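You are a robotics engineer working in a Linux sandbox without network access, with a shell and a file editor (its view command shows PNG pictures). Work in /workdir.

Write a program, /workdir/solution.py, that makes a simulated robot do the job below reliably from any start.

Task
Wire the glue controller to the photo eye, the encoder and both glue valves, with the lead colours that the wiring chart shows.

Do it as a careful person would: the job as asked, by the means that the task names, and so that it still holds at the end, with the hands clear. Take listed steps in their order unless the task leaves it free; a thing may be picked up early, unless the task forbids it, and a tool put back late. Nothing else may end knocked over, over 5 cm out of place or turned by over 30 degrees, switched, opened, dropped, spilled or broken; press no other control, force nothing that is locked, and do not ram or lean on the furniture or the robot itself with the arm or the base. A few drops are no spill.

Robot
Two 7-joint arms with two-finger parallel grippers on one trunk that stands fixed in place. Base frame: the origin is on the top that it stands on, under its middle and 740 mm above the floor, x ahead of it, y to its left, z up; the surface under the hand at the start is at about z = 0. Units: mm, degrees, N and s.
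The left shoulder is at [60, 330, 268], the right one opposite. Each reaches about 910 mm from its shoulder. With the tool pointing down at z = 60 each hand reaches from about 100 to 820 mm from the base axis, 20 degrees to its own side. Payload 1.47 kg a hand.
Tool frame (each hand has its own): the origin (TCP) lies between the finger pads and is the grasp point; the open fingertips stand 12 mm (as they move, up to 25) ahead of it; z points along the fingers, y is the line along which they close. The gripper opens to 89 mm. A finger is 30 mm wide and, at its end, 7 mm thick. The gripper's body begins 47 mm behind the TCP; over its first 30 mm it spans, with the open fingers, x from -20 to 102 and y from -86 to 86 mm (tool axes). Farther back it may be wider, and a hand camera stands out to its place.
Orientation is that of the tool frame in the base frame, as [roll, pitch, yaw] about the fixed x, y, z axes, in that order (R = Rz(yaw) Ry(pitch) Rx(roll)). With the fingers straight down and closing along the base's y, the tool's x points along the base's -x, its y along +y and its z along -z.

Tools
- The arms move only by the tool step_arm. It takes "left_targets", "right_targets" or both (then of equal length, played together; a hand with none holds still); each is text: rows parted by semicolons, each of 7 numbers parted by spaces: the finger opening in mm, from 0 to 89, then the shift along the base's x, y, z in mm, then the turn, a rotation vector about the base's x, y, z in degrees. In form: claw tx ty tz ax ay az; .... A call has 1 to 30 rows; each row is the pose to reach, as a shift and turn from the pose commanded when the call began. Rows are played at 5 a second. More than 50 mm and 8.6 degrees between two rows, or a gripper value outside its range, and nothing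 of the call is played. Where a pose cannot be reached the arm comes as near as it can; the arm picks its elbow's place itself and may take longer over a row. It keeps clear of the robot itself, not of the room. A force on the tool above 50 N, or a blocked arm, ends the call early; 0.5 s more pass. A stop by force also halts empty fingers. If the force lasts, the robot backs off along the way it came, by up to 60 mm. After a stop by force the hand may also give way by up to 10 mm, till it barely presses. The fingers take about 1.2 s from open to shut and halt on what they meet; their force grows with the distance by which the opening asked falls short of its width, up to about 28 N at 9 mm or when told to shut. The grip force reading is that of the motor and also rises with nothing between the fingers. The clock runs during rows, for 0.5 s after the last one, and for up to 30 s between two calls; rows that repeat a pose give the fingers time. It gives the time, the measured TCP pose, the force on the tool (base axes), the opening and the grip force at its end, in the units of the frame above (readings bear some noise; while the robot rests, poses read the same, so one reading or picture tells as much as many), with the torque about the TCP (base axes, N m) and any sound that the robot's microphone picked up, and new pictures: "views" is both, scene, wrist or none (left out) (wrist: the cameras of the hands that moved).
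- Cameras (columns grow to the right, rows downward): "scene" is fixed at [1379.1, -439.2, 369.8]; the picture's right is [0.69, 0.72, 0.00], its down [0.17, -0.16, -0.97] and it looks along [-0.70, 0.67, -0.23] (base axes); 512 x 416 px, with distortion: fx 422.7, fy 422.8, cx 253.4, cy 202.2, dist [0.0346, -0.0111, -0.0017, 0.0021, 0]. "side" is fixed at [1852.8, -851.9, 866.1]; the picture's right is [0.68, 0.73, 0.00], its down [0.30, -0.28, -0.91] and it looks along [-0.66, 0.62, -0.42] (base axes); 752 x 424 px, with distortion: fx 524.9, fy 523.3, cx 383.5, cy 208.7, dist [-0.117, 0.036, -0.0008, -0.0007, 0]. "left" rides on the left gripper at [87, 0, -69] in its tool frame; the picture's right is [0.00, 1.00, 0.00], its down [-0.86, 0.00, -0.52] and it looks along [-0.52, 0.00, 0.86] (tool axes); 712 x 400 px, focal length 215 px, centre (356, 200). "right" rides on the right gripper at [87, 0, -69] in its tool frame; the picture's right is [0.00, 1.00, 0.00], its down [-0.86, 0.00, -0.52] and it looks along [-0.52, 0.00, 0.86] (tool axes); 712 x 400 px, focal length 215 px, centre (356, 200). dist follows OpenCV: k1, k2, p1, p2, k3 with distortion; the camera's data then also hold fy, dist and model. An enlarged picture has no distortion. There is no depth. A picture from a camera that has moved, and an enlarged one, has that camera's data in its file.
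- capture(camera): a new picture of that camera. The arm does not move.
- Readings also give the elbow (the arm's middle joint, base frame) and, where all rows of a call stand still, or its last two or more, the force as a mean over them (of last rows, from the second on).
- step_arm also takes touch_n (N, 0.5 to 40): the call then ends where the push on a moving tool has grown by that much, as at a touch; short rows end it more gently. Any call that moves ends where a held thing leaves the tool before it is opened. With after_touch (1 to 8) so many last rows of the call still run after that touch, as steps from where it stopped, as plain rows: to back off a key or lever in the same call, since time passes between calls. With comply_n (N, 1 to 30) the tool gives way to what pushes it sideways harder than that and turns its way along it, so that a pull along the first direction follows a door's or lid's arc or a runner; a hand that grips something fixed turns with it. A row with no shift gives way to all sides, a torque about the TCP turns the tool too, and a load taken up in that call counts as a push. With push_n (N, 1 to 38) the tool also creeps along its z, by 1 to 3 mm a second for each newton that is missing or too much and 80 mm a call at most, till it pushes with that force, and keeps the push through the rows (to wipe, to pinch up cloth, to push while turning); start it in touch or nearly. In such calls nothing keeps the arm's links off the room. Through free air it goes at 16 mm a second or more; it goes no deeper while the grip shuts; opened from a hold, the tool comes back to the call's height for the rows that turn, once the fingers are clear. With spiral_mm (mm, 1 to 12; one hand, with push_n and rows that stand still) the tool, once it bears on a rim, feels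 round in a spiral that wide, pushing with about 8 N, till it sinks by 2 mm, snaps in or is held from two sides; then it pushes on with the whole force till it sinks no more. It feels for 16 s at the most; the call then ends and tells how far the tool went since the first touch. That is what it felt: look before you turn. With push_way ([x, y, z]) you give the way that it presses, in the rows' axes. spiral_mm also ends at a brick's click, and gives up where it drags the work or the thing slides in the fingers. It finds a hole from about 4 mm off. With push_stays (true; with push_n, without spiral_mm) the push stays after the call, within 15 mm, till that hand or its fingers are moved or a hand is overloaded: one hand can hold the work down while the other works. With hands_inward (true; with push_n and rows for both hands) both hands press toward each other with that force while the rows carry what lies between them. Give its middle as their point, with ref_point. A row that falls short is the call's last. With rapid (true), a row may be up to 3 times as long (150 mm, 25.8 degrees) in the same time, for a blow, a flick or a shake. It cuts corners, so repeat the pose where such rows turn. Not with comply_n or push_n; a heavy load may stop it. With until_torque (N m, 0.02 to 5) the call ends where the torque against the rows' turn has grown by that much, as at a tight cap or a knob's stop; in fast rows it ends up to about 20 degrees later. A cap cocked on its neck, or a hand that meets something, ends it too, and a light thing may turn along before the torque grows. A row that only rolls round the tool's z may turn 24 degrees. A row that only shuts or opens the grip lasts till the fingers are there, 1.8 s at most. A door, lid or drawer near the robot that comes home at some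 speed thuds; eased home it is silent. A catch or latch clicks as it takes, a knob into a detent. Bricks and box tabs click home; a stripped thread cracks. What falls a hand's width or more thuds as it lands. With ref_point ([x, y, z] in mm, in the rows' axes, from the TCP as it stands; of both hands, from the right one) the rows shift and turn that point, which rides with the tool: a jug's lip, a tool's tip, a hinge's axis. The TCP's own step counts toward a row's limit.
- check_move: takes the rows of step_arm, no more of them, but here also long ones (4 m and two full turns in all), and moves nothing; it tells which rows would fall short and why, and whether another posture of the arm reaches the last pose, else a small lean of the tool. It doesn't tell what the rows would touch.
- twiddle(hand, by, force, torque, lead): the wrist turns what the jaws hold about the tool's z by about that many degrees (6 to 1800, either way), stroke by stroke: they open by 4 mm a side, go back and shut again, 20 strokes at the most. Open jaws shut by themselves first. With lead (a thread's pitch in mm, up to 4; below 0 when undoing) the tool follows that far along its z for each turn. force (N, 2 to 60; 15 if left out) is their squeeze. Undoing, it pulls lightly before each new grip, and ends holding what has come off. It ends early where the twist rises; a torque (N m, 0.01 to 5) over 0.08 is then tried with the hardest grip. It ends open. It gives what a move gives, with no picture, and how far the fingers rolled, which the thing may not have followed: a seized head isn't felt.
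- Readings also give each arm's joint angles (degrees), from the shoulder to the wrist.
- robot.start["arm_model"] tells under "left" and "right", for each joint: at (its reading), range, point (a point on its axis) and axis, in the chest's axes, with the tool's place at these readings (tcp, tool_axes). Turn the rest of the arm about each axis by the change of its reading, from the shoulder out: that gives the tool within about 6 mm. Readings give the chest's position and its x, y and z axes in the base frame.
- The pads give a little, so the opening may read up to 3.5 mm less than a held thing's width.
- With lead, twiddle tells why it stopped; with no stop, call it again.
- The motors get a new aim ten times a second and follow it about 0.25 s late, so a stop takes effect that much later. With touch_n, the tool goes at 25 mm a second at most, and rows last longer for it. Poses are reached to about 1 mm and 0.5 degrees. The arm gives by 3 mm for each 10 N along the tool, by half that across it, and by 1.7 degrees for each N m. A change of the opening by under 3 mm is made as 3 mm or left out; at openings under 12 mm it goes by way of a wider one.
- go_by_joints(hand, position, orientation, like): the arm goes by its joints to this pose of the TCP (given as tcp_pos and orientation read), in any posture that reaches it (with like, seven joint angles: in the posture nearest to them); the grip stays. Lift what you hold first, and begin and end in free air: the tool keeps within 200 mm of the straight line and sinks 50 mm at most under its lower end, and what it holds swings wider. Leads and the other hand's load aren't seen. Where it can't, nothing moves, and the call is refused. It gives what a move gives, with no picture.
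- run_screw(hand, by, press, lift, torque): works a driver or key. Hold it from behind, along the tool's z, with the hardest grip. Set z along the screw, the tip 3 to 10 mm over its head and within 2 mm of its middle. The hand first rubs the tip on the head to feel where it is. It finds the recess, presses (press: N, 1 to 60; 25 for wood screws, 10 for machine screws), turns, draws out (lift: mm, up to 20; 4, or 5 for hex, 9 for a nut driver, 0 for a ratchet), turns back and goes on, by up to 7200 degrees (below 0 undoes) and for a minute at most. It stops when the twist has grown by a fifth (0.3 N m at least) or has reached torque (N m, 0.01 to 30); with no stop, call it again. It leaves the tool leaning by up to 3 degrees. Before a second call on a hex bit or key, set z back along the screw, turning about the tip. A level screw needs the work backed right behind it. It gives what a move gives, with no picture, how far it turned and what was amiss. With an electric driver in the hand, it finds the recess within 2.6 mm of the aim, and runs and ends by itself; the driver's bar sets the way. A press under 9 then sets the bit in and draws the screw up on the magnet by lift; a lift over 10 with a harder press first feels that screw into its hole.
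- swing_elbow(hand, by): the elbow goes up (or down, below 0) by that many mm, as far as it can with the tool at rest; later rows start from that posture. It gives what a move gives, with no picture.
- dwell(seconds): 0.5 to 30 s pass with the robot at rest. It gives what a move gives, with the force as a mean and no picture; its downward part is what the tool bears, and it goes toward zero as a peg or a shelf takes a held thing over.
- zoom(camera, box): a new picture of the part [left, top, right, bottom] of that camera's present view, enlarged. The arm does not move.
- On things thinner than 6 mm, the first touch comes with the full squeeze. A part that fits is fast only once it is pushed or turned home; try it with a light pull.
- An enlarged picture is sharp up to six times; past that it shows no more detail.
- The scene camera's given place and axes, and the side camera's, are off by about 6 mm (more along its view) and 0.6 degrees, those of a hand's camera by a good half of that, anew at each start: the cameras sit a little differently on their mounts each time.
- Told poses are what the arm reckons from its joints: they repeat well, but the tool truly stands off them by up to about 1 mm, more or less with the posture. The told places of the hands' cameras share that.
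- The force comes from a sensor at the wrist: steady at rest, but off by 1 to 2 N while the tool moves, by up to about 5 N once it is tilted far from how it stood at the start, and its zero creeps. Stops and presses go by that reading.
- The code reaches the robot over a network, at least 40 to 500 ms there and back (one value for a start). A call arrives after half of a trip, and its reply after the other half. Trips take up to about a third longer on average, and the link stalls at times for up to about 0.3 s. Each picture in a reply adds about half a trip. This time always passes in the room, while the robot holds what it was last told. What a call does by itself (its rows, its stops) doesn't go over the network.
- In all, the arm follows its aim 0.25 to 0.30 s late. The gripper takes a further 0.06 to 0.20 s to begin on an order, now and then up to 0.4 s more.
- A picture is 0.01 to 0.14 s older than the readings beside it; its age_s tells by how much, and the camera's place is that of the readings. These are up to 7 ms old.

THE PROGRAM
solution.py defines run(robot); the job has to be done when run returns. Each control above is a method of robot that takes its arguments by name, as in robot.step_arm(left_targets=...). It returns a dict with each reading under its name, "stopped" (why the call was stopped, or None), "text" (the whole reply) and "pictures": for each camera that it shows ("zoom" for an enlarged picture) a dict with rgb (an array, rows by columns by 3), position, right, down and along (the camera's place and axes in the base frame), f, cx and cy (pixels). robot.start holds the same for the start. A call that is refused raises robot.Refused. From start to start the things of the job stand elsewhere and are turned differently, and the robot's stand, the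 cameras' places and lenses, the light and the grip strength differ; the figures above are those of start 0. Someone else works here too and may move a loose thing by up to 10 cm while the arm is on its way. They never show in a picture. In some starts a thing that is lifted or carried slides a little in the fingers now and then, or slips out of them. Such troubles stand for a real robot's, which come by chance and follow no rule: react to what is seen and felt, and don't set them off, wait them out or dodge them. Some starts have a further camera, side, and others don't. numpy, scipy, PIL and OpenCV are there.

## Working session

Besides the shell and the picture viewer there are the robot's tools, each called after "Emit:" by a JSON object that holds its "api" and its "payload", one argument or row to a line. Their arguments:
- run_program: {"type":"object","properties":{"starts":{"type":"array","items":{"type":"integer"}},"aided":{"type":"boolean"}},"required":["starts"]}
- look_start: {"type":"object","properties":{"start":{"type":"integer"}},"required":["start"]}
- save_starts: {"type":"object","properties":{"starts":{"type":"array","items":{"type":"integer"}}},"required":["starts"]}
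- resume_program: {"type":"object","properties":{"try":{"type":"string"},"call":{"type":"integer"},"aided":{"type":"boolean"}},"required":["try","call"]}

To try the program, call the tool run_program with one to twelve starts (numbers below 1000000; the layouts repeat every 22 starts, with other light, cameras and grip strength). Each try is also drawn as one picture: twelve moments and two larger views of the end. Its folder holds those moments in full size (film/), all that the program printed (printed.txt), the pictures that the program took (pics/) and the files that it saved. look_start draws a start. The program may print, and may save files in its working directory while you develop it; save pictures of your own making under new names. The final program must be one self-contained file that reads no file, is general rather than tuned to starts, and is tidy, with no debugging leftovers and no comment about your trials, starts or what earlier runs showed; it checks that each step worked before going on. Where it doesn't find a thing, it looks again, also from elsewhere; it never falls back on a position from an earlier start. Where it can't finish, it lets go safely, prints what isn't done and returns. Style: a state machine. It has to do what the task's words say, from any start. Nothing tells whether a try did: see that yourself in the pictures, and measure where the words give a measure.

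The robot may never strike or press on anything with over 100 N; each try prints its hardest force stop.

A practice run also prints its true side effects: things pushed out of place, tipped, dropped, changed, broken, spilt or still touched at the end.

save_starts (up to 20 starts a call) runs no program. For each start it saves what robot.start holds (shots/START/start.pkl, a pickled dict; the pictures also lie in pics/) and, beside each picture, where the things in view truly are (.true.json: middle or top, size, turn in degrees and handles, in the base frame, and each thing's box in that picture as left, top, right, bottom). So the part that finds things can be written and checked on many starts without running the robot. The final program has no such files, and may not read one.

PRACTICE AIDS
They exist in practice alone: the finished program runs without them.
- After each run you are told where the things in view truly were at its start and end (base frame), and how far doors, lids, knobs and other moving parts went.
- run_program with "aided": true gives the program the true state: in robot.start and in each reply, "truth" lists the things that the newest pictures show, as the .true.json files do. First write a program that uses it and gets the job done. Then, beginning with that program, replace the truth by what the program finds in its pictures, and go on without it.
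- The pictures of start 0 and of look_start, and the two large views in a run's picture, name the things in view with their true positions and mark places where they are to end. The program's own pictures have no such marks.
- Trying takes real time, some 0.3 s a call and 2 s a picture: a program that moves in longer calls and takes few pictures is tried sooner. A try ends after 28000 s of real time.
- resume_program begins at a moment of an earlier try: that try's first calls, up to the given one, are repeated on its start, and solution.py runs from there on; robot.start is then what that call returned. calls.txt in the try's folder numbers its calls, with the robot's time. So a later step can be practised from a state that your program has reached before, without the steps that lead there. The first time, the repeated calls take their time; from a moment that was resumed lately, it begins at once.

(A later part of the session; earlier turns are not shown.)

```bash
cd /workdir; cat src/b_see.py
```

```text
# ---------------------------------------------------------------- seeing

class View:
    """A hand camera's picture, scaled so that the grey bench reads 1 in every channel."""

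    def __init__(self, picture, mount_error, bench_colour):
        self.axes = np.array([picture[k] for k in ('right', 'down', 'along')], float)
        self.eye = np.array(picture['position'], float) + mount_error @ self.axes
        self.f, self.centre = picture['f'], np.array([picture['cx'], picture['cy']]) - 0.5
        self.rgb = (picture['rgb'] / bench_colour).astype(np.float32)
        self.grey = self.rgb.mean(2)
        hue, saturation, self.value = cv2.split(cv2.cvtColor(cv2.GaussianBlur(self.rgb, (0, 0), 0.7),
                                                             cv2.COLOR_RGB2HSV))
        self.chroma = saturation * self.value
        near = {name: np.clip((half - abs(wrap(hue - middle))) / 6 + 0.5, 0, 1)
                for name, (middle, half, _) in HUES.items()}
        self.tint = {name: near[name] * np.clip(2 * self.chroma / strength - 0.5, 0, 1)
                     * np.clip(saturation / 0.1 - 2, 0, 1) for name, (_, _, strength) in HUES.items()}
        self.hue = {name: near[name] * np.clip(saturation / 0.3 - 0.7, 0, 1) for name in HUES}   # also in shadow

    def pixels(self, points):
        seen = (points - self.eye) @ self.axes.T
        return self.centre + self.f * seen[..., :2] / np.maximum(seen[..., 2:], 1e-3)

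    def read(self, image, points, outside=0.0):
        """The image's values where these points appear."""
        uv = self.pixels(points)
        return map_coordinates(image, [uv[..., 1], uv[..., 0]], order=1, cval=outside)

    def shows(self, points):
        uv = self.pixels(points)
        return ((uv >= 0) & (uv <= np.array(self.grey.shape[::-1]) - 1)).all(-1)


def bench_colour(picture):
    """The colour of the bench in a picture that mostly shows it."""
    return np.median(picture['rgb'][30:200].reshape(-1, 3), axis=0)


def mount_error(view, tcp, axes, opening):
    """How far the camera sits off its told place (its own axes), from the fingertips' outline, and the contrast."""
    outer = opening / 2 + FINGER_THICK + 0.6
    end = [(outer - t, FINGER_TIP, 0, 1) for t in np.linspace(0.9, 4.4, 8)]
    side = [(outer, FINGER_TIP - t, 0.5, 0) for t in np.linspace(1, 10, 10)]
    y, z, out_y, out_z = np.array(end + side).T

    def outline(way):
        half = np.column_stack([np.full(len(y), FINGER_HALF), y + way * out_y, z + way * out_z])
        return tcp + np.vstack([half, half * [1, -1, 1]]) @ axes.T

    def contrast(errors, gap):
        shift = (errors @ view.axes)[:, None]
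        outside, inside = (np.minimum(view.read(view.value, outline(way) - shift), 0.9) for way in (gap, -gap))
        return (outside - inside).mean(1)

    rough, _ = climb(lambda e: contrast(e, 0.9), np.zeros(3), [((12, 0.6), (12, 0.6), (18, 1.5))])
    return climb(lambda e: contrast(e, 0.3), rough, [((0.8, 0.1), (0.8, 0.1), (4, 0.25))])


def read_chart(views):
    """Fit the chart, standing or lying on its back, to its four coloured bars and read their colours."""
    bars = lattice(89 + 44.5 * np.arange(4), span(72, 24))
    blanks = lattice(89 + 44.5 * np.arange(4) + 15, span(45, 45))

    def frame(places, height, slope):
        front = level(places[:, 2])
        downward = front * np.cos(np.radians(slope)) + UP * np.sin(np.radians(slope))
        return np.column_stack([places[:, :2], np.full(len(places), height)]), np.cross(UP, front), downward

    def spots(places, lie, marks):
        top, across, downward = (v[:, None] for v in frame(places, *lie))
        return top + marks[:, :1] * downward + marks[:, 1:] * across

    def fit(lie, blur, start, stages):
        paper = [np.clip(v.rgb.min(2) - 0.7, 0, 0.4) / 0.4 for v in views]
        ink = [sum(v.tint.values()) * (cv2.blur(p, (31, 31)) > 0.4) for v, p in zip(views, paper)]
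        ink = [cv2.GaussianBlur(cv2.dilate(i, np.ones((blur, blur))), (0, 0), 1.5) for i in ink]

        def score(places):
            on, off = spots(places, lie, bars), spots(places, lie, blanks)
            return sum(v.read(i, on).mean(1) + 0.3 * v.read(p, off).mean(1)
                       for v, i, p in zip(views, ink, paper)) / len(views)
        return climb(score, start, stages)

    fits = []
    for lie in ((265, -60), (19, 38)):   # height of the title edge, slope of the page
        place, _ = fit(lie, 9, (250, 50, 0), [((130, 6), (240, 20), (30, 4))])
        place, score = fit(lie, 1, place, [((12, 2), (24, 4), (6, 1))])
        fits.append((score, lie, place))
    _, lie, place = max(fits, key=lambda f: f[0])
    on = spots(place[None], lie, bars)[0]
    shares = np.array([np.max([v.read(cv2.dilate(v.tint[name], np.ones((5, 5))), on).reshape(4, -1).mean(1)
                               for v in views], axis=0) for name in HUES])
    colours = [list(HUES)[i] for i in shares.argmax(0)]
    if shares.max(0).min() < 0.4 or len(set(colours)) < 4:
        return None
    return Chart(*(v[0] for v in frame(place[None], *lie)), colours)


def socket_match(view, places):
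    """How well a socket's rings match the picture at these (x, y) places, from -1 to 1."""
    radius, angle = lattice(np.arange(1.2, 9, 0.93), np.arange(0, 360, 24)).T
    disc = radius[:, None] * np.roll(level(angle + 40 * radius), 1, axis=1)
    rings = np.interp(radius, [0, 2.4, 3.6, 5, 7, 8.6], [0, 0, 0.7, 0.1, 0.1, 1])
    rings = unit(rings - rings.mean())
    centres = np.column_stack([places, np.full(len(places), SOCKET_Z)])
    seen = np.sqrt(view.read(view.value, centres[:, None] + disc))
    seen -= seen.mean(1, keepdims=True)
    return seen @ rings / np.sqrt((seen ** 2).sum(1) + 0.15)


def find_socket(view, near, reach):
    """The socket within reach of a place, and its match."""
    place, match = climb(lambda p: socket_match(view, p), near[:2], [((reach, 0.7),) * 2, ((0.8, 0.2),) * 2])
    return np.append(place, SOCKET_Z), match


def find_sockets(view):
    """All sockets in the picture, as (match, colour of the housing, place)."""
    xs, ys = np.arange(480, 660, 1.0), view.eye[1] + np.arange(-330, 330, 1.0)
    places = lattice(xs, ys, [SOCKET_Z])
    dark = view.read(cv2.blur(view.value, (5, 5)), places, outside=9) < 0.8
    match = np.zeros(len(places))
    match[dark] = np.concatenate([socket_match(view, part[:, :2]) for part in np.array_split(places[dark], 20)])
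    match = match.reshape(len(xs), len(ys))
    found = []
    for i, j in np.argwhere((match == maximum_filter(match, 25)) & (match > 0.58)):
        place, score = find_socket(view, (xs[i], ys[j]), 1.4)
        around = place + lattice([0], [-16, -13, 13, 16], span(8, 2))
        shares = {name: view.read(view.tint[name], around).mean() for name in HUES}
        housing = max(shares, key=shares.get)
        if shares[housing] < 0.5:
            housing = 'black' if np.median(view.read(view.value, around)) < 0.55 else 'grey'
        found.append((score, housing, place))
    return found


def name_sockets(found):
    """Name the sockets: four in a row on the grey controller, and one on each device in line with them."""
    def best(housing, x, y=None):
        return max((f for f in found if f[1] == housing and abs(f[2][0] - x) < 10
                    and (y is None or abs(f[2][1] - y) < 18)), key=lambda f: f[0], default=None)

    rows = [[best('grey', at[0], at[1] + k * SOCKET_PITCH) for k in range(4)] for _, housing, at in found
            if housing == 'grey']
    rows = [row for row in rows if all(row)]
    if not rows:
        return {}
    row = max(rows, key=lambda r: sum(f[0] for f in r))
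    x, y, _ = np.mean([f[2] for f in row], axis=0)
    named = {names[0]: np.array([x, y + (k - 1.5) * SOCKET_PITCH, SOCKET_Z]) for k, names in enumerate(ROWS)}
    for housing, name in HOUSINGS.items():
        device = best(housing, x)
        if device:
            named[name] = device[2]
    return named


def fit_plug(view, colour, near):
    """Fit a lying plug to the picture: coloured barrel, black boot and cord behind, bright pin ahead."""
    tint = view.tint[colour]
    plain = np.clip(2 - view.chroma / 0.2, 0, 1)
    dark = np.clip((0.75 - view.value) / 0.3, 0, 1) * plain
    metal = np.clip(abs(view.grey - cv2.blur(view.grey, (31, 31))) / 0.3, 0, 1) * plain
    cord = np.clip(2 * cv2.dilate(tint, np.ones((3, 3))), 0, 1)
    slant = (np.append(near, BARREL_R) - view.eye) / (view.eye[2] - BARREL_R)
    parts = ((tint, lattice(span(12, 4), [-5.5, -2, 2, 5.5]), 1.0),
             (tint, lattice(span(12, 6), [-9, 9]), -0.6),
             (tint, lattice([-18, 18], [-5.5, 5.5]), -0.3),
             (dark, lattice([-21, -18.5], [-1.5, 1.5]), 0.35),
             (cord, lattice([-29, -33, -37], [-1, 1]), 0.3),
             (metal, lattice(np.arange(22, 43, 4), [-2, 0, 2]), 0.3))

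    def score(tries):
        ahead = level(tries[:, 2])
        aside = np.cross(UP, ahead)
        aside *= np.hypot(1, aside @ slant)[:, None]
        at = np.column_stack([tries[:, :2], np.full(len(tries), BARREL_R)])[:, None]
        return sum(weight * view.read(image, at + marks[:, :1] * ahead[:, None] + marks[:, 1:] * aside[:, None]).mean(1)
                   for image, marks, weight in parts)

    (x, y, heading), match = climb(score, (*near, 0), [((9, 1.5), (9, 1.5), (180, 8)), ((2, 0.5), (2, 0.5), (8, 1))])
    at, ahead = np.array([x, y, BARREL_R]), level(heading)
    marks = lattice(span(20, 0.5), [-6, -5, 5, 6])
    weight = view.read(tint, at + marks[:, :1] * ahead + marks[:, 1:] * np.cross(UP, ahead))
    at += ahead * (weight @ marks[:, 0]) / (weight.sum() + 1)
    return Plug(colour, at, wrap(heading), match)


def find_plugs(view, colour, low, high):
    """The plugs of one colour that lie on the bench between two corners, best match first."""
    xs, ys = np.arange(low[0], high[0], 1.5), np.arange(low[1], high[1], 1.5)
    tint = view.read(view.tint[colour], lattice(xs, ys, [BARREL_R])).reshape(len(xs), len(ys))
    thick, wide = cv2.GaussianBlur(tint, (0, 0), 3), cv2.blur(tint, (31, 31))
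    peaks = np.argwhere((thick == maximum_filter(thick, 17)) & (thick > 0.5) & (wide < 0.45))
    plugs = [fit_plug(view, colour, (xs[i], ys[j])) for i, j in peaks[:12]]
    return distinct([plug for plug in plugs if plug.score > 0.9])


def distinct(plugs):
    kept = []
    for plug in sorted(plugs, key=lambda p: -p.score):
        if all(np.linalg.norm(plug.at - other.at) > 13 for other in kept):
            kept.append(plug)
    return kept


def edge_match(view, colour, at, ahead, front):
    """Score for (slide forward, tilt of the pin toward the camera's side) of a plug, from the ends of boot and barrel."""
    aside = unit(np.cross(view.eye - at, ahead))
    above = np.cross(ahead, aside)
    steps, sides = lattice([-5, -3, -1.6, -0.8, -0.3, 0.3, 0.8, 1.6, 3, 5], [-0.8, 0.8]).T
    # Each edge: its image, its place along and over the axis, and a weight that is above 0 where the colour begins.
    edges = ((view.hue[colour], -BOOT_END, 2.3, -0.5), (view.hue[colour], -BARREL_HALF, 4.2, 1),
             (view.tint[colour], BARREL_HALF, BARREL_R + 0.3, -front))

    def score(tries):
        slide, tilt, total = tries[:, :1], np.radians(tries[:, 1:]), 0
        for image, along, height, weight in edges:
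            forward = slide + (along + steps) * np.cos(tilt) - height * np.sin(tilt)
            upward = (along + steps) * np.sin(tilt) + height * np.cos(tilt)
            points = at + forward[..., None] * ahead + upward[..., None] * above + sides[:, None] * aside
            total += weight * view.read(image, points) @ np.sign(steps)
        return 2 * total / ((1.5 + front) * len(steps))
    return score


def shift_in_hand(view, colour, at, ahead):
    """How far a held plug has slid forward and tilted its pin up, or None if it is not seen."""
    shift, match = climb(edge_match(view, colour, at, ahead, 1.5), (0, 0),
                         [((14, 0.7), (30, 1.5)), ((1, 0.1), (2, 0.25))])
    return shift if match > 0.55 else None


def standing_out(view, colour, socket):
    """How far the plug in a socket stands out from its seat, or None if it is not seen."""
    (slide, _), match = climb(edge_match(view, colour, seat_of(socket), level(180.0), 0), (-12, 0),
                              [((22, 0.4), (0, 1))])
    return -slide if match > 0.55 else None


PIN_TOP = lattice(np.arange(BARREL_HALF + 4, BARREL_HALF + PIN_LENGTH + 2, 0.5), [0], [PIN_R])
BARREL_TOP = lattice(span(BARREL_HALF, 1.4), [-4.5, 0, 4.5], [BARREL_R - 1])


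def cord_across(marks, view, colour, at, ahead):
    """Whether another lead's cord seems to cross these marks on a plug."""
    points = at + marks @ [ahead, np.cross(UP, ahead), UP]
    return any((view.read(tint, points) > 0.6).sum() > 4 for name, tint in view.tint.items() if name != colour)


def nearest_reading(views, images, points, outside):
    """For each point, what the nearest view that shows it has there in its image."""
    nearest = np.argmin([np.linalg.norm(points - v.eye, axis=-1) + 1e4 * ~v.shows(points) for v in views], axis=0)
    return np.choose(nearest, [v.read(image, points, outside) for v, image in zip(views, images)])


def cord_spots(views, colour, low, high):
    """Spots (x, y, heading) between two corners where a cord lies straight on the bench."""
    images = [np.clip(3 * v.tint[colour], 0, 1) for v in views]
    ground = lattice(np.arange(low[0], high[0], 2.0), np.arange(low[1], high[1], 2.0), [CORD_R])
    ground = ground[nearest_reading(views, images, ground, 0) > 0.6]
    headings = np.arange(0, 180, 7.5)
    ahead = level(headings)[:, None]

    def along_line(aside):
        marks = span(14, 3.5)[:, None] * ahead + aside * np.cross(UP, ahead)
        return nearest_reading(views, images, ground[:, None, None] + marks, 0).mean(2)

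    straight = along_line(0) - along_line(6) - along_line(-6)
    good = straight.max(1) > 0.6
    return np.column_stack([ground[good, :2], headings[straight[good].argmax(1)]])


def along_cord(spots, end):
    """Each spot's distance from a point near the cord's end, measured along the cord."""
    points = np.vstack([end[:2], spots[:, :2]])
    gaps = np.linalg.norm(points[:, None] - points, axis=2) + 1e-3
    return dijkstra(gaps + 10 * np.maximum(0, gaps - 40), indices=0)[1:]


def seat_of(socket):
    """Where the barrel's middle is once the plug is home."""
    return socket + [BARREL_HALF - 1.5, 0, 0]


def bench_extent(views):
    """The corners of the bench top in front of the devices, from where its plain grey ends."""
    xs, ys = np.arange(600, 1100, 4.0), np.arange(-700, 1000, 4.0)
    places = lattice(xs, ys, [0])
    plain = np.max([v.read(((v.chroma < 0.12) & (abs(v.grey - 1) < 0.35)).astype(np.float32), places)
                    for v in views], axis=0).reshape(len(xs), len(ys))
    plain = cv2.morphologyEx((plain > 0.5).astype(np.uint8), cv2.MORPH_OPEN, np.ones((7, 7)))
    rows, columns = plain.sum(1), plain.sum(0)
    xs, ys = xs[rows > 0.3 * rows.max()], ys[columns > 0.3 * columns.max()]
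    return np.array([200, ys[0]]), np.array([xs[-1], ys[-1]])
```

```bash
cd /workdir; cat src/c_plan.py; cat src/d_move.py
```

```text
# ---------------------------------------------------------------- reach and clearance

def shoulder_of(start, hand):
    """The middle of a shoulder joint: it lies on the first joint's axis, which stands upright."""
    points = np.array(start['arm_model'][hand]['point'])
    return np.array(start['chest position']) + np.array([*points[0, :2], points[1, 2]]) @ start['chest axes']


def arm_shape(shoulder, tcp, fingers):
    """The arm with its elbow up: the reach it has left, and balls (middles, radii) that cover its links."""
    upper, fore = 297.7, 351.2
    flange = tcp - 247 * fingers
    forearm = unit((flange - shoulder) * [1, 1, 0]) - 0.3 * UP
    for _ in range(5):
        wrist = flange - 76 * unit(forearm - (forearm * fingers).sum(1, keepdims=True) * fingers)
        line = wrist - shoulder
        length = np.linalg.norm(line, axis=1, keepdims=True)
        outward, rise = unit(line * [1, 1, 0]), np.arcsin(line[:, 2:] / length)
        d = np.clip(length, 100, upper + fore)
        first = rise + np.arccos(np.clip((upper ** 2 + d ** 2 - fore ** 2) / (2 * upper * d), -1, 1))
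        second = rise - np.arccos(np.clip((fore ** 2 + d ** 2 - upper ** 2) / (2 * fore * d), -1, 1))
        to_elbow, tube, forearm = (outward * np.cos(a) + UP * np.sin(a)
                                   for a in (first, first + 0.178, second - 0.2225))
    elbow, aside = shoulder + upper * to_elbow, 55 * np.cross(outward, UP)
    balls = ([(shoulder + k * tube, 50) for k in (100, 135, 170, 205)]
             + [((shoulder + 205 * tube + elbow) / 2, 48), (elbow + aside, 48), (elbow, 48), (elbow - aside, 48)]
             + [(wrist - k * forearm, 44) for k in (280, 210, 140, 70)] + [(wrist, 55), (flange, 48)])
    wrist_bend = np.degrees(np.arccos(np.clip((forearm * fingers).sum(1), -1, 1)))
    spare = np.minimum(upper + fore - 6 - length[:, 0], wrist_bend - 12)
    return spare, np.stack([b[0] for b in balls], 1), np.array([b[1] for b in balls])


def hand_outline(opening):
    """Points on fingers, knuckles, body and camera, in the tool's frame."""
    w = opening / 2
    half = np.vstack([lattice([-FINGER_HALF, 0, FINGER_HALF], [w + FINGER_THICK], [FINGER_TIP, 4, -17]),
                      lattice([-8, 8], [w + 14], [15]),
                      *(lattice([-12, 12], [w + y], [z]) for y, z in ((16, -18), (33, -31), (50, -45), (45, -62))),
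                      *(lattice(x, [0, 25, 51], [z]) for x, z in (([-20, 24], -46), ([-25, 27], -75), ([-37, 35], -140))),
                      [[-56, 15, -81], [97, 13, -68], [77, 13, -80], [107, 13, -86]]])
    return np.vstack([half, half * [1, -1, 1]])


def box_distance(points, boxes):
    """Distance from each point to the nearest box, below zero inside."""
    nearest = np.full(points.shape[:-1], np.inf)
    for low, high in boxes:
        out = np.maximum(low - points, points - high)
        nearest = np.minimum(nearest, np.linalg.norm(np.maximum(out, 0), axis=-1) + np.minimum(out.max(-1), 0))
    return nearest


class Cell:
    """What is known of the workplace."""

    def __init__(self, start):
        self.shoulder = {hand: shoulder_of(start, hand) for hand in HANDS}
        self.chart = None
        self.bench = None
        self.sockets = {}
        self.filled = set()

    @property
    def face(self):
        return np.median([place[0] for place in self.sockets.values()])

    def boxes(self):
        """Boxes round the devices and the plugs in them."""
        boxes = []
        for name, (x, y, _) in self.sockets.items():
            if name in HOUSINGS.values():
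                boxes += [((x - 58, y - 28, -50), (x, y + 28, 97)), ((x - 40, y - 12, 0), (x - 14, y + 12, 125))]
            elif name == ROWS[0][0]:
                boxes.append(((x - 125, y - 30, -50), (x - 1, y + 3 * SOCKET_PITCH + 30, 112)))
                boxes.append(((x - 90, y - 10, 0), (x - 35, y + 3 * SOCKET_PITCH + 10, 122)))
            if name in self.filled:
                boxes.append(((x, y - 7, SOCKET_Z - 7), (x + 40, y + 7, SOCKET_Z + 7)))
        return np.array(boxes).reshape(-1, 2, 3)

    def chart_distance(self, points):
        if self.chart is None:
            return points[..., 2] - 275 + np.maximum(0, abs(points[..., 0] - 290) - 150) * 9
        top, across, downward, _ = self.chart
        d = points - top
        on = np.clip(d @ across, -210, 210)[..., None] * across + np.clip(d @ downward, 0, 297)[..., None] * downward
        return np.linalg.norm(d - on, axis=-1)

    def margin(self, hand, poses, outline=None):
        """By how much each pose is within reach and clear of chart, devices and bench."""
        poses = np.atleast_2d(poses)
        axes, shoulder = tool_axes(poses), self.shoulder[hand]
        spare, balls, radii = arm_shape(shoulder, poses[:, :3], axes[:, :, 2])
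        twist = abs(wrap(poses[:, 3] - bearing(balls[:, -1] - shoulder)))
        margin = np.min([spare, 155 - twist, (self.chart_distance(balls) - radii).min(1) - 12], axis=0)
        worth = margin > -30
        if outline is not None and worth.any():
            boxes = self.boxes()
            points = poses[worth, None, :3] + outline @ axes[worth].transpose(0, 2, 1)
            margin[worth] = np.min([margin[worth], box_distance(points, boxes).min(1) - 3,
                                    (box_distance(balls[worth, -4:], boxes) - radii[-4:]).min(1) - 10,
                                    self.chart_distance(points).min(1) - 25,
                                    points[:, outline[:, 2] < -30, 2].min(1) - 22], axis=0)
        return margin

    def within_reach(self, hand, pose):
        """The pose, or the nearest one to look from that is drawn up and in toward the shoulder."""
        inward = unit((self.shoulder[hand] - pose[:3]) * [1, 1, 0])
        poses = np.array([moved(pose, way * inward + up * UP) for way, up in lattice(range(0, 200, 15), (0, 40, 90))])
        return poses[np.argmax(self.margin(hand, poses, hand_outline(2 * BARREL_R + PLAY)) >= 0)]

    def hides(self, eye, point):
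        """Whether a device or a plug in it stands between the eye and the point."""
        return box_distance(np.linspace(point, eye, 60), self.boxes()).min() < 4


# ---------------------------------------------------------------- ways to grip a plug

# along, rise: the TCP's place along the plug's axis and over it; bite: how far the fingertips pass the axis;
# steady: good enough to set the pin into a socket; firm: good enough to push the plug home, too.
Grip = namedtuple('Grip', 'pitch roll flip width along rise bite steady firm cost')
PLAY = 12.0      # the fingers come down this much wider than what they take
HOVER = 80.0
STAND_OFF, HALF_IN = PIN_LENGTH + 16, 12.0   # how far a plug stands out from its seat


def make_grip(on_pin, flip, pitch, roll, height):
    """A grip with the lowest corner of the closed fingers at this height, or None if it takes too little."""
    width = 2 * (PIN_R if on_pin else BARREL_R)
    p, r = np.radians([abs(pitch), abs(roll)])
    bite = (BARREL_R - height - (width / 2 + FINGER_THICK) * np.sin(r)) / np.cos(r)
    way, slope, edge = 1 if pitch >= 0 else -1, np.tan(p) + 1e-9, 2 * FINGER_HALF * np.cos(p)
    toe, heel = min(edge, bite / slope), bite * slope
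    steady = not on_pin and not flip and -10 < pitch < 20 and bite > 3.3
    firm = steady and 3 < pitch < 13 and abs(roll) < 13 and toe > 22
    if firm:
        corner = BARREL_HALF - 8 - edge
    elif on_pin:
        corner = BARREL_HALF + 3.5 + ((bite + 6) * slope if way > 0 else min(edge, (bite + 6) / slope))
    else:
        corner = -way * (toe - heel) / 2
    ends = np.clip(sorted([corner + way * toe, corner - way * heel]), -BARREL_HALF, BARREL_HALF + PIN_LENGTH)
    if bite < 1.7 or ends[1] - ends[0] < 4:
        return None
    cost = (abs(roll) / 10 + abs(pitch - 4) / 20 + 0.6 * max(0, 4 - bite) + 8 / (ends[1] - ends[0])
            + flip + 1.5 * on_pin)
    return Grip(pitch, roll, flip, width, corner + way * (edge / 2 - FINGER_TIP * np.sin(p)),
                FINGER_TIP * np.cos(p) + FINGER_HALF * np.sin(p) - bite, bite, steady, firm, cost)


def all_grips():
    ways = product((False, True), (False, True), (4, 7, 10, 0, 17, 25, 33, 42, -8, -17, -25, -33, -42),
                   range(-28, 29, 4), (False, True))
    grips = (make_grip(on_pin, flip, pitch, roll, 4.8 if over_cord else -0.2)
             for on_pin, flip, pitch, roll, over_cord in ways)
    return [grip for grip in grips if grip]


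def cord_grip(pitch):
    p, bite = np.radians(pitch), CORD_R + 0.7
    return Grip(pitch, 0, False, 2 * CORD_R, np.sign(p) * FINGER_HALF * np.cos(p) - FINGER_TIP * np.sin(p),
                FINGER_TIP * np.cos(p) + FINGER_HALF * abs(np.sin(p)) - bite, bite, False, False, 0)


GRIPS = all_grips()
BEST_GRIP = min(GRIPS, key=lambda grip: grip.cost)
CORD_GRIPS = [cord_grip(pitch) for pitch in (0, 13, -13, 25, -25)]
BOOT_GRIP = Grip(4, 0, False, 2 * PIN_R, -BARREL_HALF - FINGER_HALF - 5, FINGER_TIP - 8, 8, False, False, 0)


def grip_poses(grips, at, heading):
    """The tool's poses for grips on plugs; one of either serves for all of the other."""
    pitch, roll, flip, _, along, rise = np.array([g[:6] for g in grips], float).T
    heading, roll, pitch, flip = np.broadcast_arrays(heading, roll, pitch, flip)
    rolled = Rotation.from_euler('ZX', np.column_stack([heading, roll]), degrees=True)
    turn = Rotation.from_euler('YZ', np.column_stack([180 - pitch, 180 * flip]), degrees=True)
    offset = np.broadcast_to(np.column_stack([along, np.zeros(len(along)), rise]), (len(roll), 3))
    return as_poses(at + rolled.apply(offset.copy()), (rolled * turn).as_matrix())


def grip_pose(grip, at, heading):
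    return grip_poses([grip], at, np.atleast_1d(heading))[0]


def slipped(grip, slide, tilt):
    """The grip after the plug has slid forward and tilted its pin up."""
    along, rise, _ = Rotation.from_euler('z', -tilt, degrees=True).apply([grip.along - slide, grip.rise, 0])
    return grip._replace(pitch=grip.pitch - tilt, along=along, rise=rise)


def held_outline(grip):
    """The hand's outline with the plug in its fingers."""
    pose = grip_pose(grip, np.zeros(3), 0)
    plug = lattice([-BOOT_END, 0, BARREL_HALF, BARREL_HALF + PIN_LENGTH], [0], [-BARREL_R])
    return np.vstack([hand_outline(grip.width), (plug - pose[:3]) @ tool_axes(pose)[0]])


def axis_distance(points, plug, behind=BOOT_END):
    """Level distance from a plug's axis."""
    d, ahead = (points - plug.at) * [1, 1, 0], level(plug.heading)
    return np.linalg.norm(d - np.clip(d @ ahead, -behind, BARREL_HALF + PIN_LENGTH)[..., None] * ahead, axis=-1)


def clutter(poses, widths, plug, view, others):
    """For each grip, how much of the fingers' way down and shut is taken by cords and other plugs."""
    marks = lattice(span(FINGER_HALF + 1, 5.5), [-1, 1], np.linspace(0, PLAY / 2 + FINGER_THICK + 1, 6))
    y = marks[:, 1] * (widths[:, None] / 2 + marks[:, 2])
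    sole = np.stack([np.broadcast_to(marks[:, 0], y.shape), y, np.full(y.shape, FINGER_TIP)], -1)
    points = poses[:, None, :3] + sole @ tool_axes(poses).transpose(0, 2, 1)
    height, ground = points[..., 2], points * [1, 1, 0] + 3 * UP
    own = axis_distance(ground, plug, behind=BOOT_END + 20) < BARREL_R + 4
    cord = np.max([view.read(tint, ground) * ~(own & (name == plug.colour)) for name, tint in view.tint.items()], axis=0)
    taken = (cord > 0.3) * np.where(height < 4.7, 1, 0.15 * (height < 16))
    for other in others:
        taken += (axis_distance(ground, other) < BARREL_R + 4) * (height < 16) * 2
    return 3 * np.minimum(taken.sum(1), 1) + 0.15 * taken.sum(1)


def usable(cell, hand, poses, opening):
    """Which grip poses the hand can take, coming down along its fingers."""
    outline = hand_outline(opening)
    good = np.ones(len(poses), bool)
    for distance in (0, HOVER, HOVER / 2):
        if good.any():
            good[good] = cell.margin(hand, backed(poses[good], distance), outline) >= 0
    return good


def socket_rolls(cell, hand, socket, grips):
    """For each grip, the least roll about the plug with which the hand brings it into the socket, or NaN."""
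    rolls = np.full(len(grips), np.nan)
    for roll in (0, 12, -12, 22, -22, 32, -32):
        poses = grip_poses([grip._replace(roll=roll) for grip in grips], seat_of(cell.sockets[socket]), 180.0)
        good = np.isnan(rolls) & [grip.steady for grip in grips]
        for shift, outline in (((-4, 0, 0), None), ((STAND_OFF + 2, 0, 0), None), ((STAND_OFF + 2, 0, 40), None),
                               ((HALF_IN, 0, 0), hand_outline(2 * BARREL_R + PLAY))):
            if good.any():
                good[good] = cell.margin(hand, moved(poses[good], shift), outline) >= 3
        rolls[good] = roll
    return rolls


def elbow_room(views, plugs, places):
    """Distance from these places on the bench to the nearest cord, plug or unseen spot."""
    low = places.reshape(-1, 3).min(0)[:2] - 40
    xs, ys = (np.arange(a, b + 40, 2.0) for a, b in zip(low, places.reshape(-1, 3).max(0)))
    ground = lattice(xs, ys, [3])
    taken = nearest_reading(views, [sum(v.tint.values()) for v in views], ground, 1) > 0.15
    for plug in plugs:
        taken |= axis_distance(ground, plug) < BARREL_R
    room = 2 * distance_transform_edt(~taken.reshape(len(xs), len(ys)))
    return map_coordinates(room, np.moveaxis((places[..., :2] - low) / 2, -1, 0), order=1)


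def good_places(cell, views, plugs, socket):
    """Free places (x, y, heading) from which a plug can go straight into the socket, with their room."""
    low, high = cell.bench
    places = lattice(np.arange(cell.face + 85, high[0] - 60, 15), np.arange(low[1] + 80, high[1] - 80, 20),
                     np.arange(-150, 181, 30))
    at = places * [1, 1, 0] + BARREL_R * UP
    body = at[:, None] + np.array([-35, -20, -5, 10, 25, 40])[:, None] * level(places[:, 2])[:, None]
    room = np.minimum(elbow_room(views, plugs, body) + [8, 0, 0, 0, 8, 12], 27).min(1)
    places, at, room = places[room > 14], at[room > 14], room[room > 14]
    good = np.zeros(len(places), bool)
    for hand in HANDS:
        if len(places) and np.isfinite(socket_rolls(cell, hand, socket, [BEST_GRIP])[0]):
            poses = grip_poses([BEST_GRIP], at, places[:, 2])
            good |= (cell.margin(hand, poses) > 8) & (cell.margin(hand, backed(poses, HOVER)) > 8)
    return places[good], room[good]


# ---------------------------------------------------------------- moving

class Trouble(Exception):
    """A step did not work out."""


class Rig:
    """The two arms and their cameras."""

    def __init__(self, robot, cell):
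        self.robot, self.cell, self.reading = robot, cell, robot.start
        self.aim = {hand: self.pose(hand) for hand in HANDS}   # the poses last commanded
        self.opening = {hand: min(89.0, self.width(hand)) for hand in HANDS}
        self.mount_error = {hand: np.zeros(3) for hand in HANDS}
        self.bench_colour = {}

    def pose(self, hand):
        axes = Rotation.from_euler('xyz', [self.reading[hand + '_orientation']], degrees=True).as_matrix()
        return as_poses([self.reading[hand + '_tcp_pos']], axes)[0]

    def width(self, hand):
        return self.reading[hand + '_grip_width']

    def force(self, hand):
        return np.array(self.reading[hand + '_ft_force'])

    def picture(self, hand, box=None):
        if box is None:
            return self.robot.capture(camera=hand)['pictures'][hand]
        return self.robot.zoom(camera=hand, box=[float(edge) for edge in box])['pictures']['zoom']

    def look(self, hand, box=None):
        return View(self.picture(hand, box), self.mount_error[hand], self.bench_colour[hand])

    def rows(self, hand, way, pace):
        """Poses at most pace apart from the present aim along the way, turning within the wrist's range."""
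        corners = np.array([self.aim[hand], *way])
        arm = bearing(corners[:, :3] - self.cell.shoulder[hand])
        corners[:, 3] = arm + wrap(corners[:, 3] - arm)
        rows = []
        for a, b in zip(corners, corners[1:]):
            turn = abs(b[3] - a[3]) + np.linalg.norm(b[4:] - a[4:])
            rows += list(np.linspace(a, b, 2 + int(max(np.linalg.norm(b[:3] - a[:3]) / pace, turn / 8)))[1:])
        return rows

    def play(self, rows, **options):
        """Play each hand's rows together; returns why they were stopped, or None."""
        count = max(map(len, rows.values()))
        rows = {hand: np.array(list(own) + [own[-1]] * (count - len(own))) for hand, own in rows.items()}
        for first in range(0, count, 30):
            targets = {}
            for hand, own in rows.items():
                part, aim = own[first:first + 30], self.aim[hand]
                turns = Rotation.from_matrix(tool_axes(part) @ tool_axes(aim)[0].T).as_rotvec(degrees=True)
                targets[hand + '_targets'] = '; '.join(
                    ' '.join(f'{value:.2f}' for value in (self.opening[hand], *shift, *turn))
                    for shift, turn in zip(part[:, :3] - aim[:3], turns))
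            self.reading = self.robot.step_arm(**targets, **options)
            stopped = self.reading['stopped']
            for hand, own in rows.items():
                self.aim[hand] = self.pose(hand) if stopped or 'push_n' in options else own[first:first + 30][-1]
            if stopped:
                return stopped
        return None

    def miss(self, hand, pose):
        """How far the hand is from a pose; a degree counts as a millimetre."""
        off = self.pose(hand) - pose
        off[3] = wrap(off[3])
        return np.linalg.norm(off)

    def go(self, ways, pace=45, **options):
        """Move through free air along each hand's way, and make sure that the hands arrive."""
        for _ in range(3):
            stopped = self.play({hand: self.rows(hand, way, pace) for hand, way in ways.items()}, **options)
            if stopped:
                raise Trouble(f'a move was stopped: {stopped}')
            ways = {hand: way[-1:] for hand, way in ways.items() if self.miss(hand, way[-1]) > 2}
            if not ways:
                return
            self.aim.update({hand: self.pose(hand) for hand in ways})
        if max(self.miss(hand, way[-1]) for hand, way in ways.items()) > 5:
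            raise Trouble('a pose is out of reach')

    def route(self, hand, goal, outline):
        """A way to the goal that keeps clear of chart and devices: straight, else over points higher or nearer."""
        start, shoulder = self.aim[hand], self.cell.shoulder[hand]

        def aside(pose, shift, inward):
            return moved(pose, shift + inward * unit((shoulder - pose[:3]) * [1, 1, 0]))

        ways = [[goal]]
        for shift, inward in product(((0, 0, 0), (35, 0, 0), (0, 0, 60), (0, 0, 130)), (0, 40, 90)):
            first, last = aside(start, np.array(shift), inward), aside(goal, np.array(shift), inward)
            ways += [[first, goal], [last, goal], [first, last, goal]]
        worst = []
        for way in ways:
            worst.append(self.cell.margin(hand, self.rows(hand, way, 15), outline).min())
            if worst[-1] > -2:
                return way
        if max(worst) < min(-2, self.cell.margin(hand, start, outline)[0]) - 5:
            raise Trouble('there is no clear way')
        return ways[int(np.argmax(worst))]

    def travel(self, goals):
        """Take empty hands to their goals."""
        self.go({hand: self.route(hand, goal, hand_outline(max(self.opening[hand], self.width(hand))))
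                 for hand, goal in goals.items()})

    def feel(self, hand, goal, force, pace=5):
        """Go slowly toward the goal; returns whether a touch ended the move."""
        return self.play({hand: self.rows(hand, [goal], pace)}, touch_n=force) is not None

    def set_fingers(self, hand, opening):
        self.opening[hand] = opening
        self.play({hand: [self.aim[hand]]})

    def search(self, hand):
        """Feel round for the hole that a pin has missed."""
        self.play({hand: [self.aim[hand]] * 4}, push_n=10, push_way=[-1, 0, 0], spiral_mm=7)

    def push(self, hand, force, rows):
        """Press toward the devices, and a little onto the plug so as not to ride off it; returns whether it snapped."""
        way = 0.08 * tool_axes(self.aim[hand])[0, :, 2] - [1, 0, 0]
        self.play({hand: [self.aim[hand]] * rows}, push_n=force, push_way=way.tolist(), comply_n=1)
        return 'snap' in self.reading['text']

    def ease(self, hand):
        """Take the load off the hand, so that it stays where it is when it lets go."""
        for _ in range(2):
            if np.linalg.norm(self.force(hand)) > 6:
                self.play({hand: [moved(self.aim[hand], self.force(hand) * [0.15, 0.15, 0.2])] * 2})
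        self.aim[hand] = self.pose(hand)
```

```bash
cd /workdir; sed -n 1,290p src/e_job.py
```

```text
# ---------------------------------------------------------------- the job

# roll: the hand's roll about the plug at the socket; NaN if the plug first has to be moved.
Task = namedtuple('Task', 'cost hand plug grip socket roll')

PARK = {'left': np.array([480, 630, 260, 0, 0, 0.0]), 'right': np.array([480, -520, 260, 0, 0, 0.0])}
HOVER_BOX, FINGER_BOX, ROW_BOX = (256, 135, 456, 250), (256, 200, 456, 350), (131, 110, 581, 260)
LOOK_OPENING = 20.0
MOST_SETBACKS = 10    # for one lead
MOST_STEPS = 400


def both(left_y, right_y, x, z, lean):
    """A pose for each hand, with the cameras on the far side."""
    return {hand: np.array([x, y, z, 0, lean, 0.0]) for hand, y in zip(HANDS, (left_y, right_y))}


class Job:
    """The state machine: each state is a method that returns the next one."""

    def __init__(self, robot):
        self.robot = robot
        self.cell = Cell(robot.start)
        self.rig = Rig(robot, self.cell)
        self.colour_of = {}          # socket -> lead colour
        self.views, self.loose = [], []
        self.colour = self.task = None   # the lead in work, and what is being done with it
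        self.held = None             # the grip as measured, while a plug is in the fingers
        self.setbacks = Counter()    # by lead colour
        self.missed = []             # grips that failed
        self.phantoms = []           # seeming plugs that a close look did not bear out
        self.laid = []               # where the plug in work has been put down before
        self.doubtful = None         # a socket where a plug was put in but not heard to snap
        self.unchecked = []          # filled sockets that have not been looked at since

    def run(self):
        state = self.get_ready
        for _ in range(MOST_STEPS):
            try:
                state = state()
            except (Trouble, self.robot.Refused) as trouble:
                print(f'Setback: {trouble}')
                state = self.after_trouble(state)
            if state is None:
                break
        self.report()

    def after_trouble(self, state):
        if state == self.finish:
            return None
        self.setbacks[self.colour] += 1
        if self.setbacks[None] > MOST_SETBACKS or len(self.cell.sockets) < 8:
            return self.finish
        return self.let_go

    def report(self):
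        left = [f'{a} to {b}' for a, b in ROWS if not {a, b} <= self.cell.filled]
        print('Not done: ' + ', '.join(left) if left else 'All four leads are plugged in.')

    def leads_left(self):
        """The colours of the leads that are still to be done, in their order."""
        return [colour for colour in map(self.colour_of.get, WORK_ORDER)
                if self.open_sockets(colour) and self.setbacks[colour] <= MOST_SETBACKS]

    def open_sockets(self, colour):
        return [name for name, own in self.colour_of.items() if own == colour and name not in self.cell.filled]

    # ---- getting to know the place

    def get_ready(self):
        """Lift both hands, bring the arms into an elbow-up posture and calibrate the cameras."""
        rig = self.rig
        rig.opening = dict.fromkeys(HANDS, 30.0)
        rig.go({hand: [moved(pose, UP * max(0, 400 - pose[2]))] for hand, pose in rig.aim.items()})
        waiting = [('right', -170, 20), ('left', 430, -12)] * 2
        while waiting:
            hand, y, turn = waiting.pop(0)
            try:
                rig.reading = self.robot.go_by_joints(hand=hand, position=[500, y, 420], orientation=[180, 0, 0],
                                                      like=[turn, 0, 0, 90, 0, 90, turn])
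                rig.aim[hand] = rig.pose(hand)
                waiting = [other for other in waiting if other[0] != hand]
            except self.robot.Refused:
                if all(other[0] != hand for other in waiting):
                    raise
        self.calibrate()
        return self.find_chart

    def calibrate(self):
        rig, waiting = self.rig, list(HANDS)
        for x in (675, 710, 745):
            rig.go({hand: [pose] for hand, pose in both(400, -100, x, 240, 20).items()})
            for hand in list(waiting):
                rig.bench_colour[hand] = bench_colour(rig.picture(hand))
                pose = rig.pose(hand)
                error, contrast = mount_error(rig.look(hand, (276, 190, 436, 280)), pose[:3], tool_axes(pose)[0],
                                              rig.width(hand))
                note('mount', hand, error.round(1), round(contrast, 2))
                if contrast > 0.15:
                    rig.mount_error[hand] = error
                    waiting.remove(hand)
            if not waiting:
                return

    def find_chart(self):
        """Read the chart: from the front, else from above."""
        self.rig.opening = dict.fromkeys(HANDS, LOOK_OPENING)
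        for poses in (both(330, -130, 510, 350, -30), both(290, -130, 340, 430, 20),
                      both(420, -30, 510, 380, -20), both(200, -240, 420, 430, 10)):
            self.rig.go({hand: [pose] for hand, pose in poses.items()})
            self.cell.chart = read_chart([self.rig.look(hand, (116, 40, 596, 310)) for hand in HANDS])
            if self.cell.chart:
                note('chart', self.cell.chart.top.round(), bearing(self.cell.chart.across).round())
                for names, colour in zip(ROWS, self.cell.chart.colours):
                    print(f'chart: {names[0]} - {colour} - {names[1]}')
                    self.colour_of.update(dict.fromkeys(names, colour))
                return self.find_sockets
        raise Trouble('the chart cannot be read')

    def find_sockets(self):
        cell, rig, found = self.cell, self.rig, []
        for left_y, right_y, x in ((400, -100, 645), (330, -170, 630), (470, -30, 630), (400, -100, 600),
                                   (260, -240, 640)):
            rig.go({hand: [cell.within_reach(hand, pose)] for hand, pose in both(left_y, right_y, x, 185, -10).items()})
            for hand in HANDS:
                found += find_sockets(rig.look(hand, ROW_BOX))
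            named = name_sockets(found)
            if len(named) == 8:
                cell.sockets = named
                note({k: v[:2].round(1).tolist() for k, v in self.cell.sockets.items()})
                return self.look_over
        raise Trouble('not all sockets can be seen')

    def look_over(self):
        """Find the loose plugs, looking from other places for as long as some are missing."""
        cell, rig = self.cell, self.rig
        middle = np.mean([place[1] for place in cell.sockets.values()])
        wanted = {colour: len(self.open_sockets(colour)) for colour in self.leads_left()}
        rig.opening = dict.fromkeys(HANDS, LOOK_OPENING)
        self.colour = self.task = None
        self.views, self.loose, found = [], [], []
        for shift, out, z in ((0, 70, 250), (110, 30, 270), (-110, 30, 270), (0, -110, 330)):
            if len(self.loose) == sum(wanted.values()):
                break
            poses = both(middle + shift + 250, middle + shift - 250, cell.face + out, z, 22)
            rig.travel({hand: cell.within_reach(hand, pose) for hand, pose in poses.items()})
            views = [rig.look(hand) for hand in HANDS]
            self.views += views
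            if cell.bench is None:
                cell.bench = bench_extent(views)
                note('bench', cell.bench)
            found += [plug for view in views for colour in wanted for plug in find_plugs(view, colour, *cell.bench)
                      if not cell.hides(view.eye, plug.at) and not self.is_phantom(plug)]
            self.loose = [plug for colour, count in wanted.items()
                          for plug in distinct([p for p in found if p.colour == colour])[:count]]
        note('loose', len(self.views), *(f'{p.colour[0]}({p.at[0]:.0f},{p.at[1]:.0f},{p.heading:.0f}|{p.score:.1f})' for p in self.loose))
        return self.plan

    def is_phantom(self, plug):
        return any(other.colour == plug.colour and np.linalg.norm(other.at - plug.at) < 20
                   and plug.score < other.score + 0.2 for other in self.phantoms)

    # ---- deciding

    def view_of(self, point):
        return min(self.views[:2], key=lambda view: np.linalg.norm(view.eye - point))

    def options(self, plug, view, sockets, hands=HANDS):
        """For each socket, the best way to get this plug into it: directly, or by first moving it."""
        cell = self.cell
        poses = grip_poses(GRIPS, plug.at, plug.heading)
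        others = [other for other in self.loose if np.linalg.norm(other.at - plug.at) > 13]
        widths, firm, costs = np.array([(grip.width, grip.firm, grip.cost) for grip in GRIPS]).T
        costs += clutter(poses, widths, plug, view, others)
        if cord_across(BARREL_TOP, view, plug.colour, plug.at, level(plug.heading)):
            costs += 5 * (widths == 2 * BARREL_R)
        best = {}
        for hand in hands:
            good = usable(cell, hand, poses, 2 * BARREL_R + PLAY)
            failed = [task.grip for task in self.missed
                      if task.hand == hand and np.linalg.norm(task.plug.at - plug.at) < 30]
            own = costs + [1.5 * sum(alike(grip, other) for other in failed) for grip in GRIPS]
            for socket in sockets if good.any() else ():
                rolls = socket_rolls(cell, hand, socket, GRIPS)
                total = np.where(good, own + np.fmin(2 * (1 - firm) + abs(rolls) / 35, 3), np.inf)
                i = total.argmin()
                if socket not in best or total[i] < best[socket].cost:
                    best[socket] = Task(total[i], hand, plug, GRIPS[i], socket, rolls[i])
        return best

    def plan(self):
        """Take the leads in their order, and of each first the plug that lies nearer to the devices."""
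        if not self.leads_left():
            return self.inspect if self.unchecked else self.finish
        self.colour = self.leads_left()[0]
        sockets = self.open_sockets(self.colour)
        plugs = sorted((plug for plug in self.loose if plug.colour == self.colour), key=lambda plug: plug.at[0])
        ways = [self.options(plug, self.view_of(plug.at), sockets) for plug in plugs]
        stuck = [plug for plug, way in zip(plugs, ways) if not way]
        if stuck or len(plugs) < len(sockets):
            return self.plan_tow(stuck[0] if stuck else None)

        def cost(task):
            # Drawing the first plug far forward would swing the other one away.
            pull = (self.cell.sockets[task.socket] - task.plug.at) @ level(task.plug.heading)
            return task.cost + sum(other.cost + max(0, pull - 100) / 15
                                   for way in ways[1:] for name, other in way.items() if name != task.socket)

        self.task = min(ways[0].values(), key=cost)
        return self.pick

    def plan_tow(self, plug):
        """Choose where to take the cord of a plug that cannot be gripped, or (None) not even be seen."""
        cell, colour = self.cell, self.colour
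        low, high = np.array([cell.face + 10, cell.bench[0][1]]), cell.bench[1]
        spots = cord_spots(self.views[:2], colour, low, high)
        if not len(spots):
            raise Trouble(f'the {colour} lead cannot be found')
        if plug:
            end, hidden = plug.at - BOOT_END * level(plug.heading), 0
        else:
            to_edge = np.minimum(spots[:, :2] - low + [60, 0], high - spots[:, :2]).min(1)
            end, hidden = np.append(spots[to_edge.argmin(), :2], 0), CORD_LENGTH / 2
        lengths = along_cord(spots, end)
        for i in np.argsort(lengths)[::5]:
            at = np.append(spots[i, :2], CORD_R)
            tried = any(np.linalg.norm(task.plug.at - at) < 25 for task in self.missed if task.grip in CORD_GRIPS)
            if tried or not 30 < lengths[i] < CORD_LENGTH:
                continue
            for grip, hand, heading in product(CORD_GRIPS, HANDS, spots[i, 2] + np.array([0, -180])):
                cord, pose = Plug(colour, at, heading, 0), grip_poses([grip], at, [heading])
                if (usable(cell, hand, pose, grip.width + PLAY + 6)[0]
                        and clutter(pose, np.array([grip.width]), cord, self.view_of(at), self.loose)[0] < 1):
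                    self.task = Task(0, hand, cord, grip, None, np.nan)
                    return partial(self.tow, end, lengths[i] + hidden)
        raise Trouble(f'the {colour} cord cannot be gripped')

    # ---- handling a plug

    def hover(self, hand, pose):
        """Bring the hand over a grip pose, the other one out of its way, and take a close look."""
        idle = HANDS[hand == 'left']
        self.rig.travel({hand: self.cell.within_reach(hand, backed(pose, HOVER)), idle: PARK[idle]})
        return self.rig.look(hand, HOVER_BOX)

    def pick(self):
        """Look at the plug from close above and take it."""
        rig, task, view = self.rig, self.task, None
        for _ in range(3):
            pose = grip_pose(task.grip, task.plug.at, task.plug.heading)
            if view and rig.miss(task.hand, backed(pose, HOVER)) < 25:
                break
            rig.opening[task.hand] = task.grip.width + PLAY
            view = self.hover(task.hand, pose)
            seen = find_plugs(view, self.colour, task.plug.at - 30, task.plug.at + 30)
            if not seen:
                self.phantoms.append(task.plug)
                raise Trouble('the plug is no longer where it was')
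            plug = min(seen, key=lambda p: np.linalg.norm(p.at - task.plug.at))
            task = self.options(plug, view, [task.socket], [task.hand]).get(task.socket)
            if task is None:
                raise Trouble('the plug cannot be gripped where it is')
            note('pick', task.hand, plug.colour, plug.at.round(1), round(plug.heading), task.socket, task.roll, task.grip[:4], round(task.cost, 1))
        self.task = task
        marks, way = (PIN_TOP, -1) if task.grip.width == 2 * BARREL_R else (BARREL_TOP, 1)
        self.take(draw=way * cord_across(marks, view, self.colour, task.plug.at, level(task.plug.heading)))
        return self.lay if np.isnan(task.roll) else self.insert

    def take(self, draw=0):
        """Feel down to the bench, shut the fingers and lift; first draw the plug forward or back from under a cord."""
        rig, (_, hand, plug, grip, _, _) = self.rig, self.task
        self.missed.append(self.task)
        self.unchecked = list(self.cell.filled)
        pose = grip_pose(grip, plug.at, plug.heading)
        dip = PLAY / 2 * abs(np.sin(np.radians(grip.roll)))   # the lower finger rises by this as it shuts
        rig.opening[hand] = grip.width + PLAY
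        rig.travel({hand: backed(pose, 45)})
        rig.go({hand: [backed(pose, 19)]})
        touched = rig.feel(hand, moved(pose, UP * (dip + 1.5)), 6)
        short = rig.pose(hand)[2] - pose[2] - dip - 1.5
        if short < (1.3 if touched else 2.5):
            rig.play({hand: rig.rows(hand, [moved(pose, -UP * (0 if touched else max(0, short)))], 5)})
        elif grip.bite - short < 3:
            raise Trouble('the fingers came down on something')
        note('  down', touched, round(short, 1), rig.force(hand))
        rig.set_fingers(hand, 0)
        note('  closed', rig.force(hand), rig.width(hand), (rig.pose(hand) - pose).round(1)[:3], 'DRAW' * abs(draw))
        self.held = grip._replace(rise=grip.rise + rig.pose(hand)[2] - pose[2])
        self.check_hold()
        clear = moved(pose, 4 * UP + draw * (PIN_LENGTH + 8) * level(plug.heading))
```

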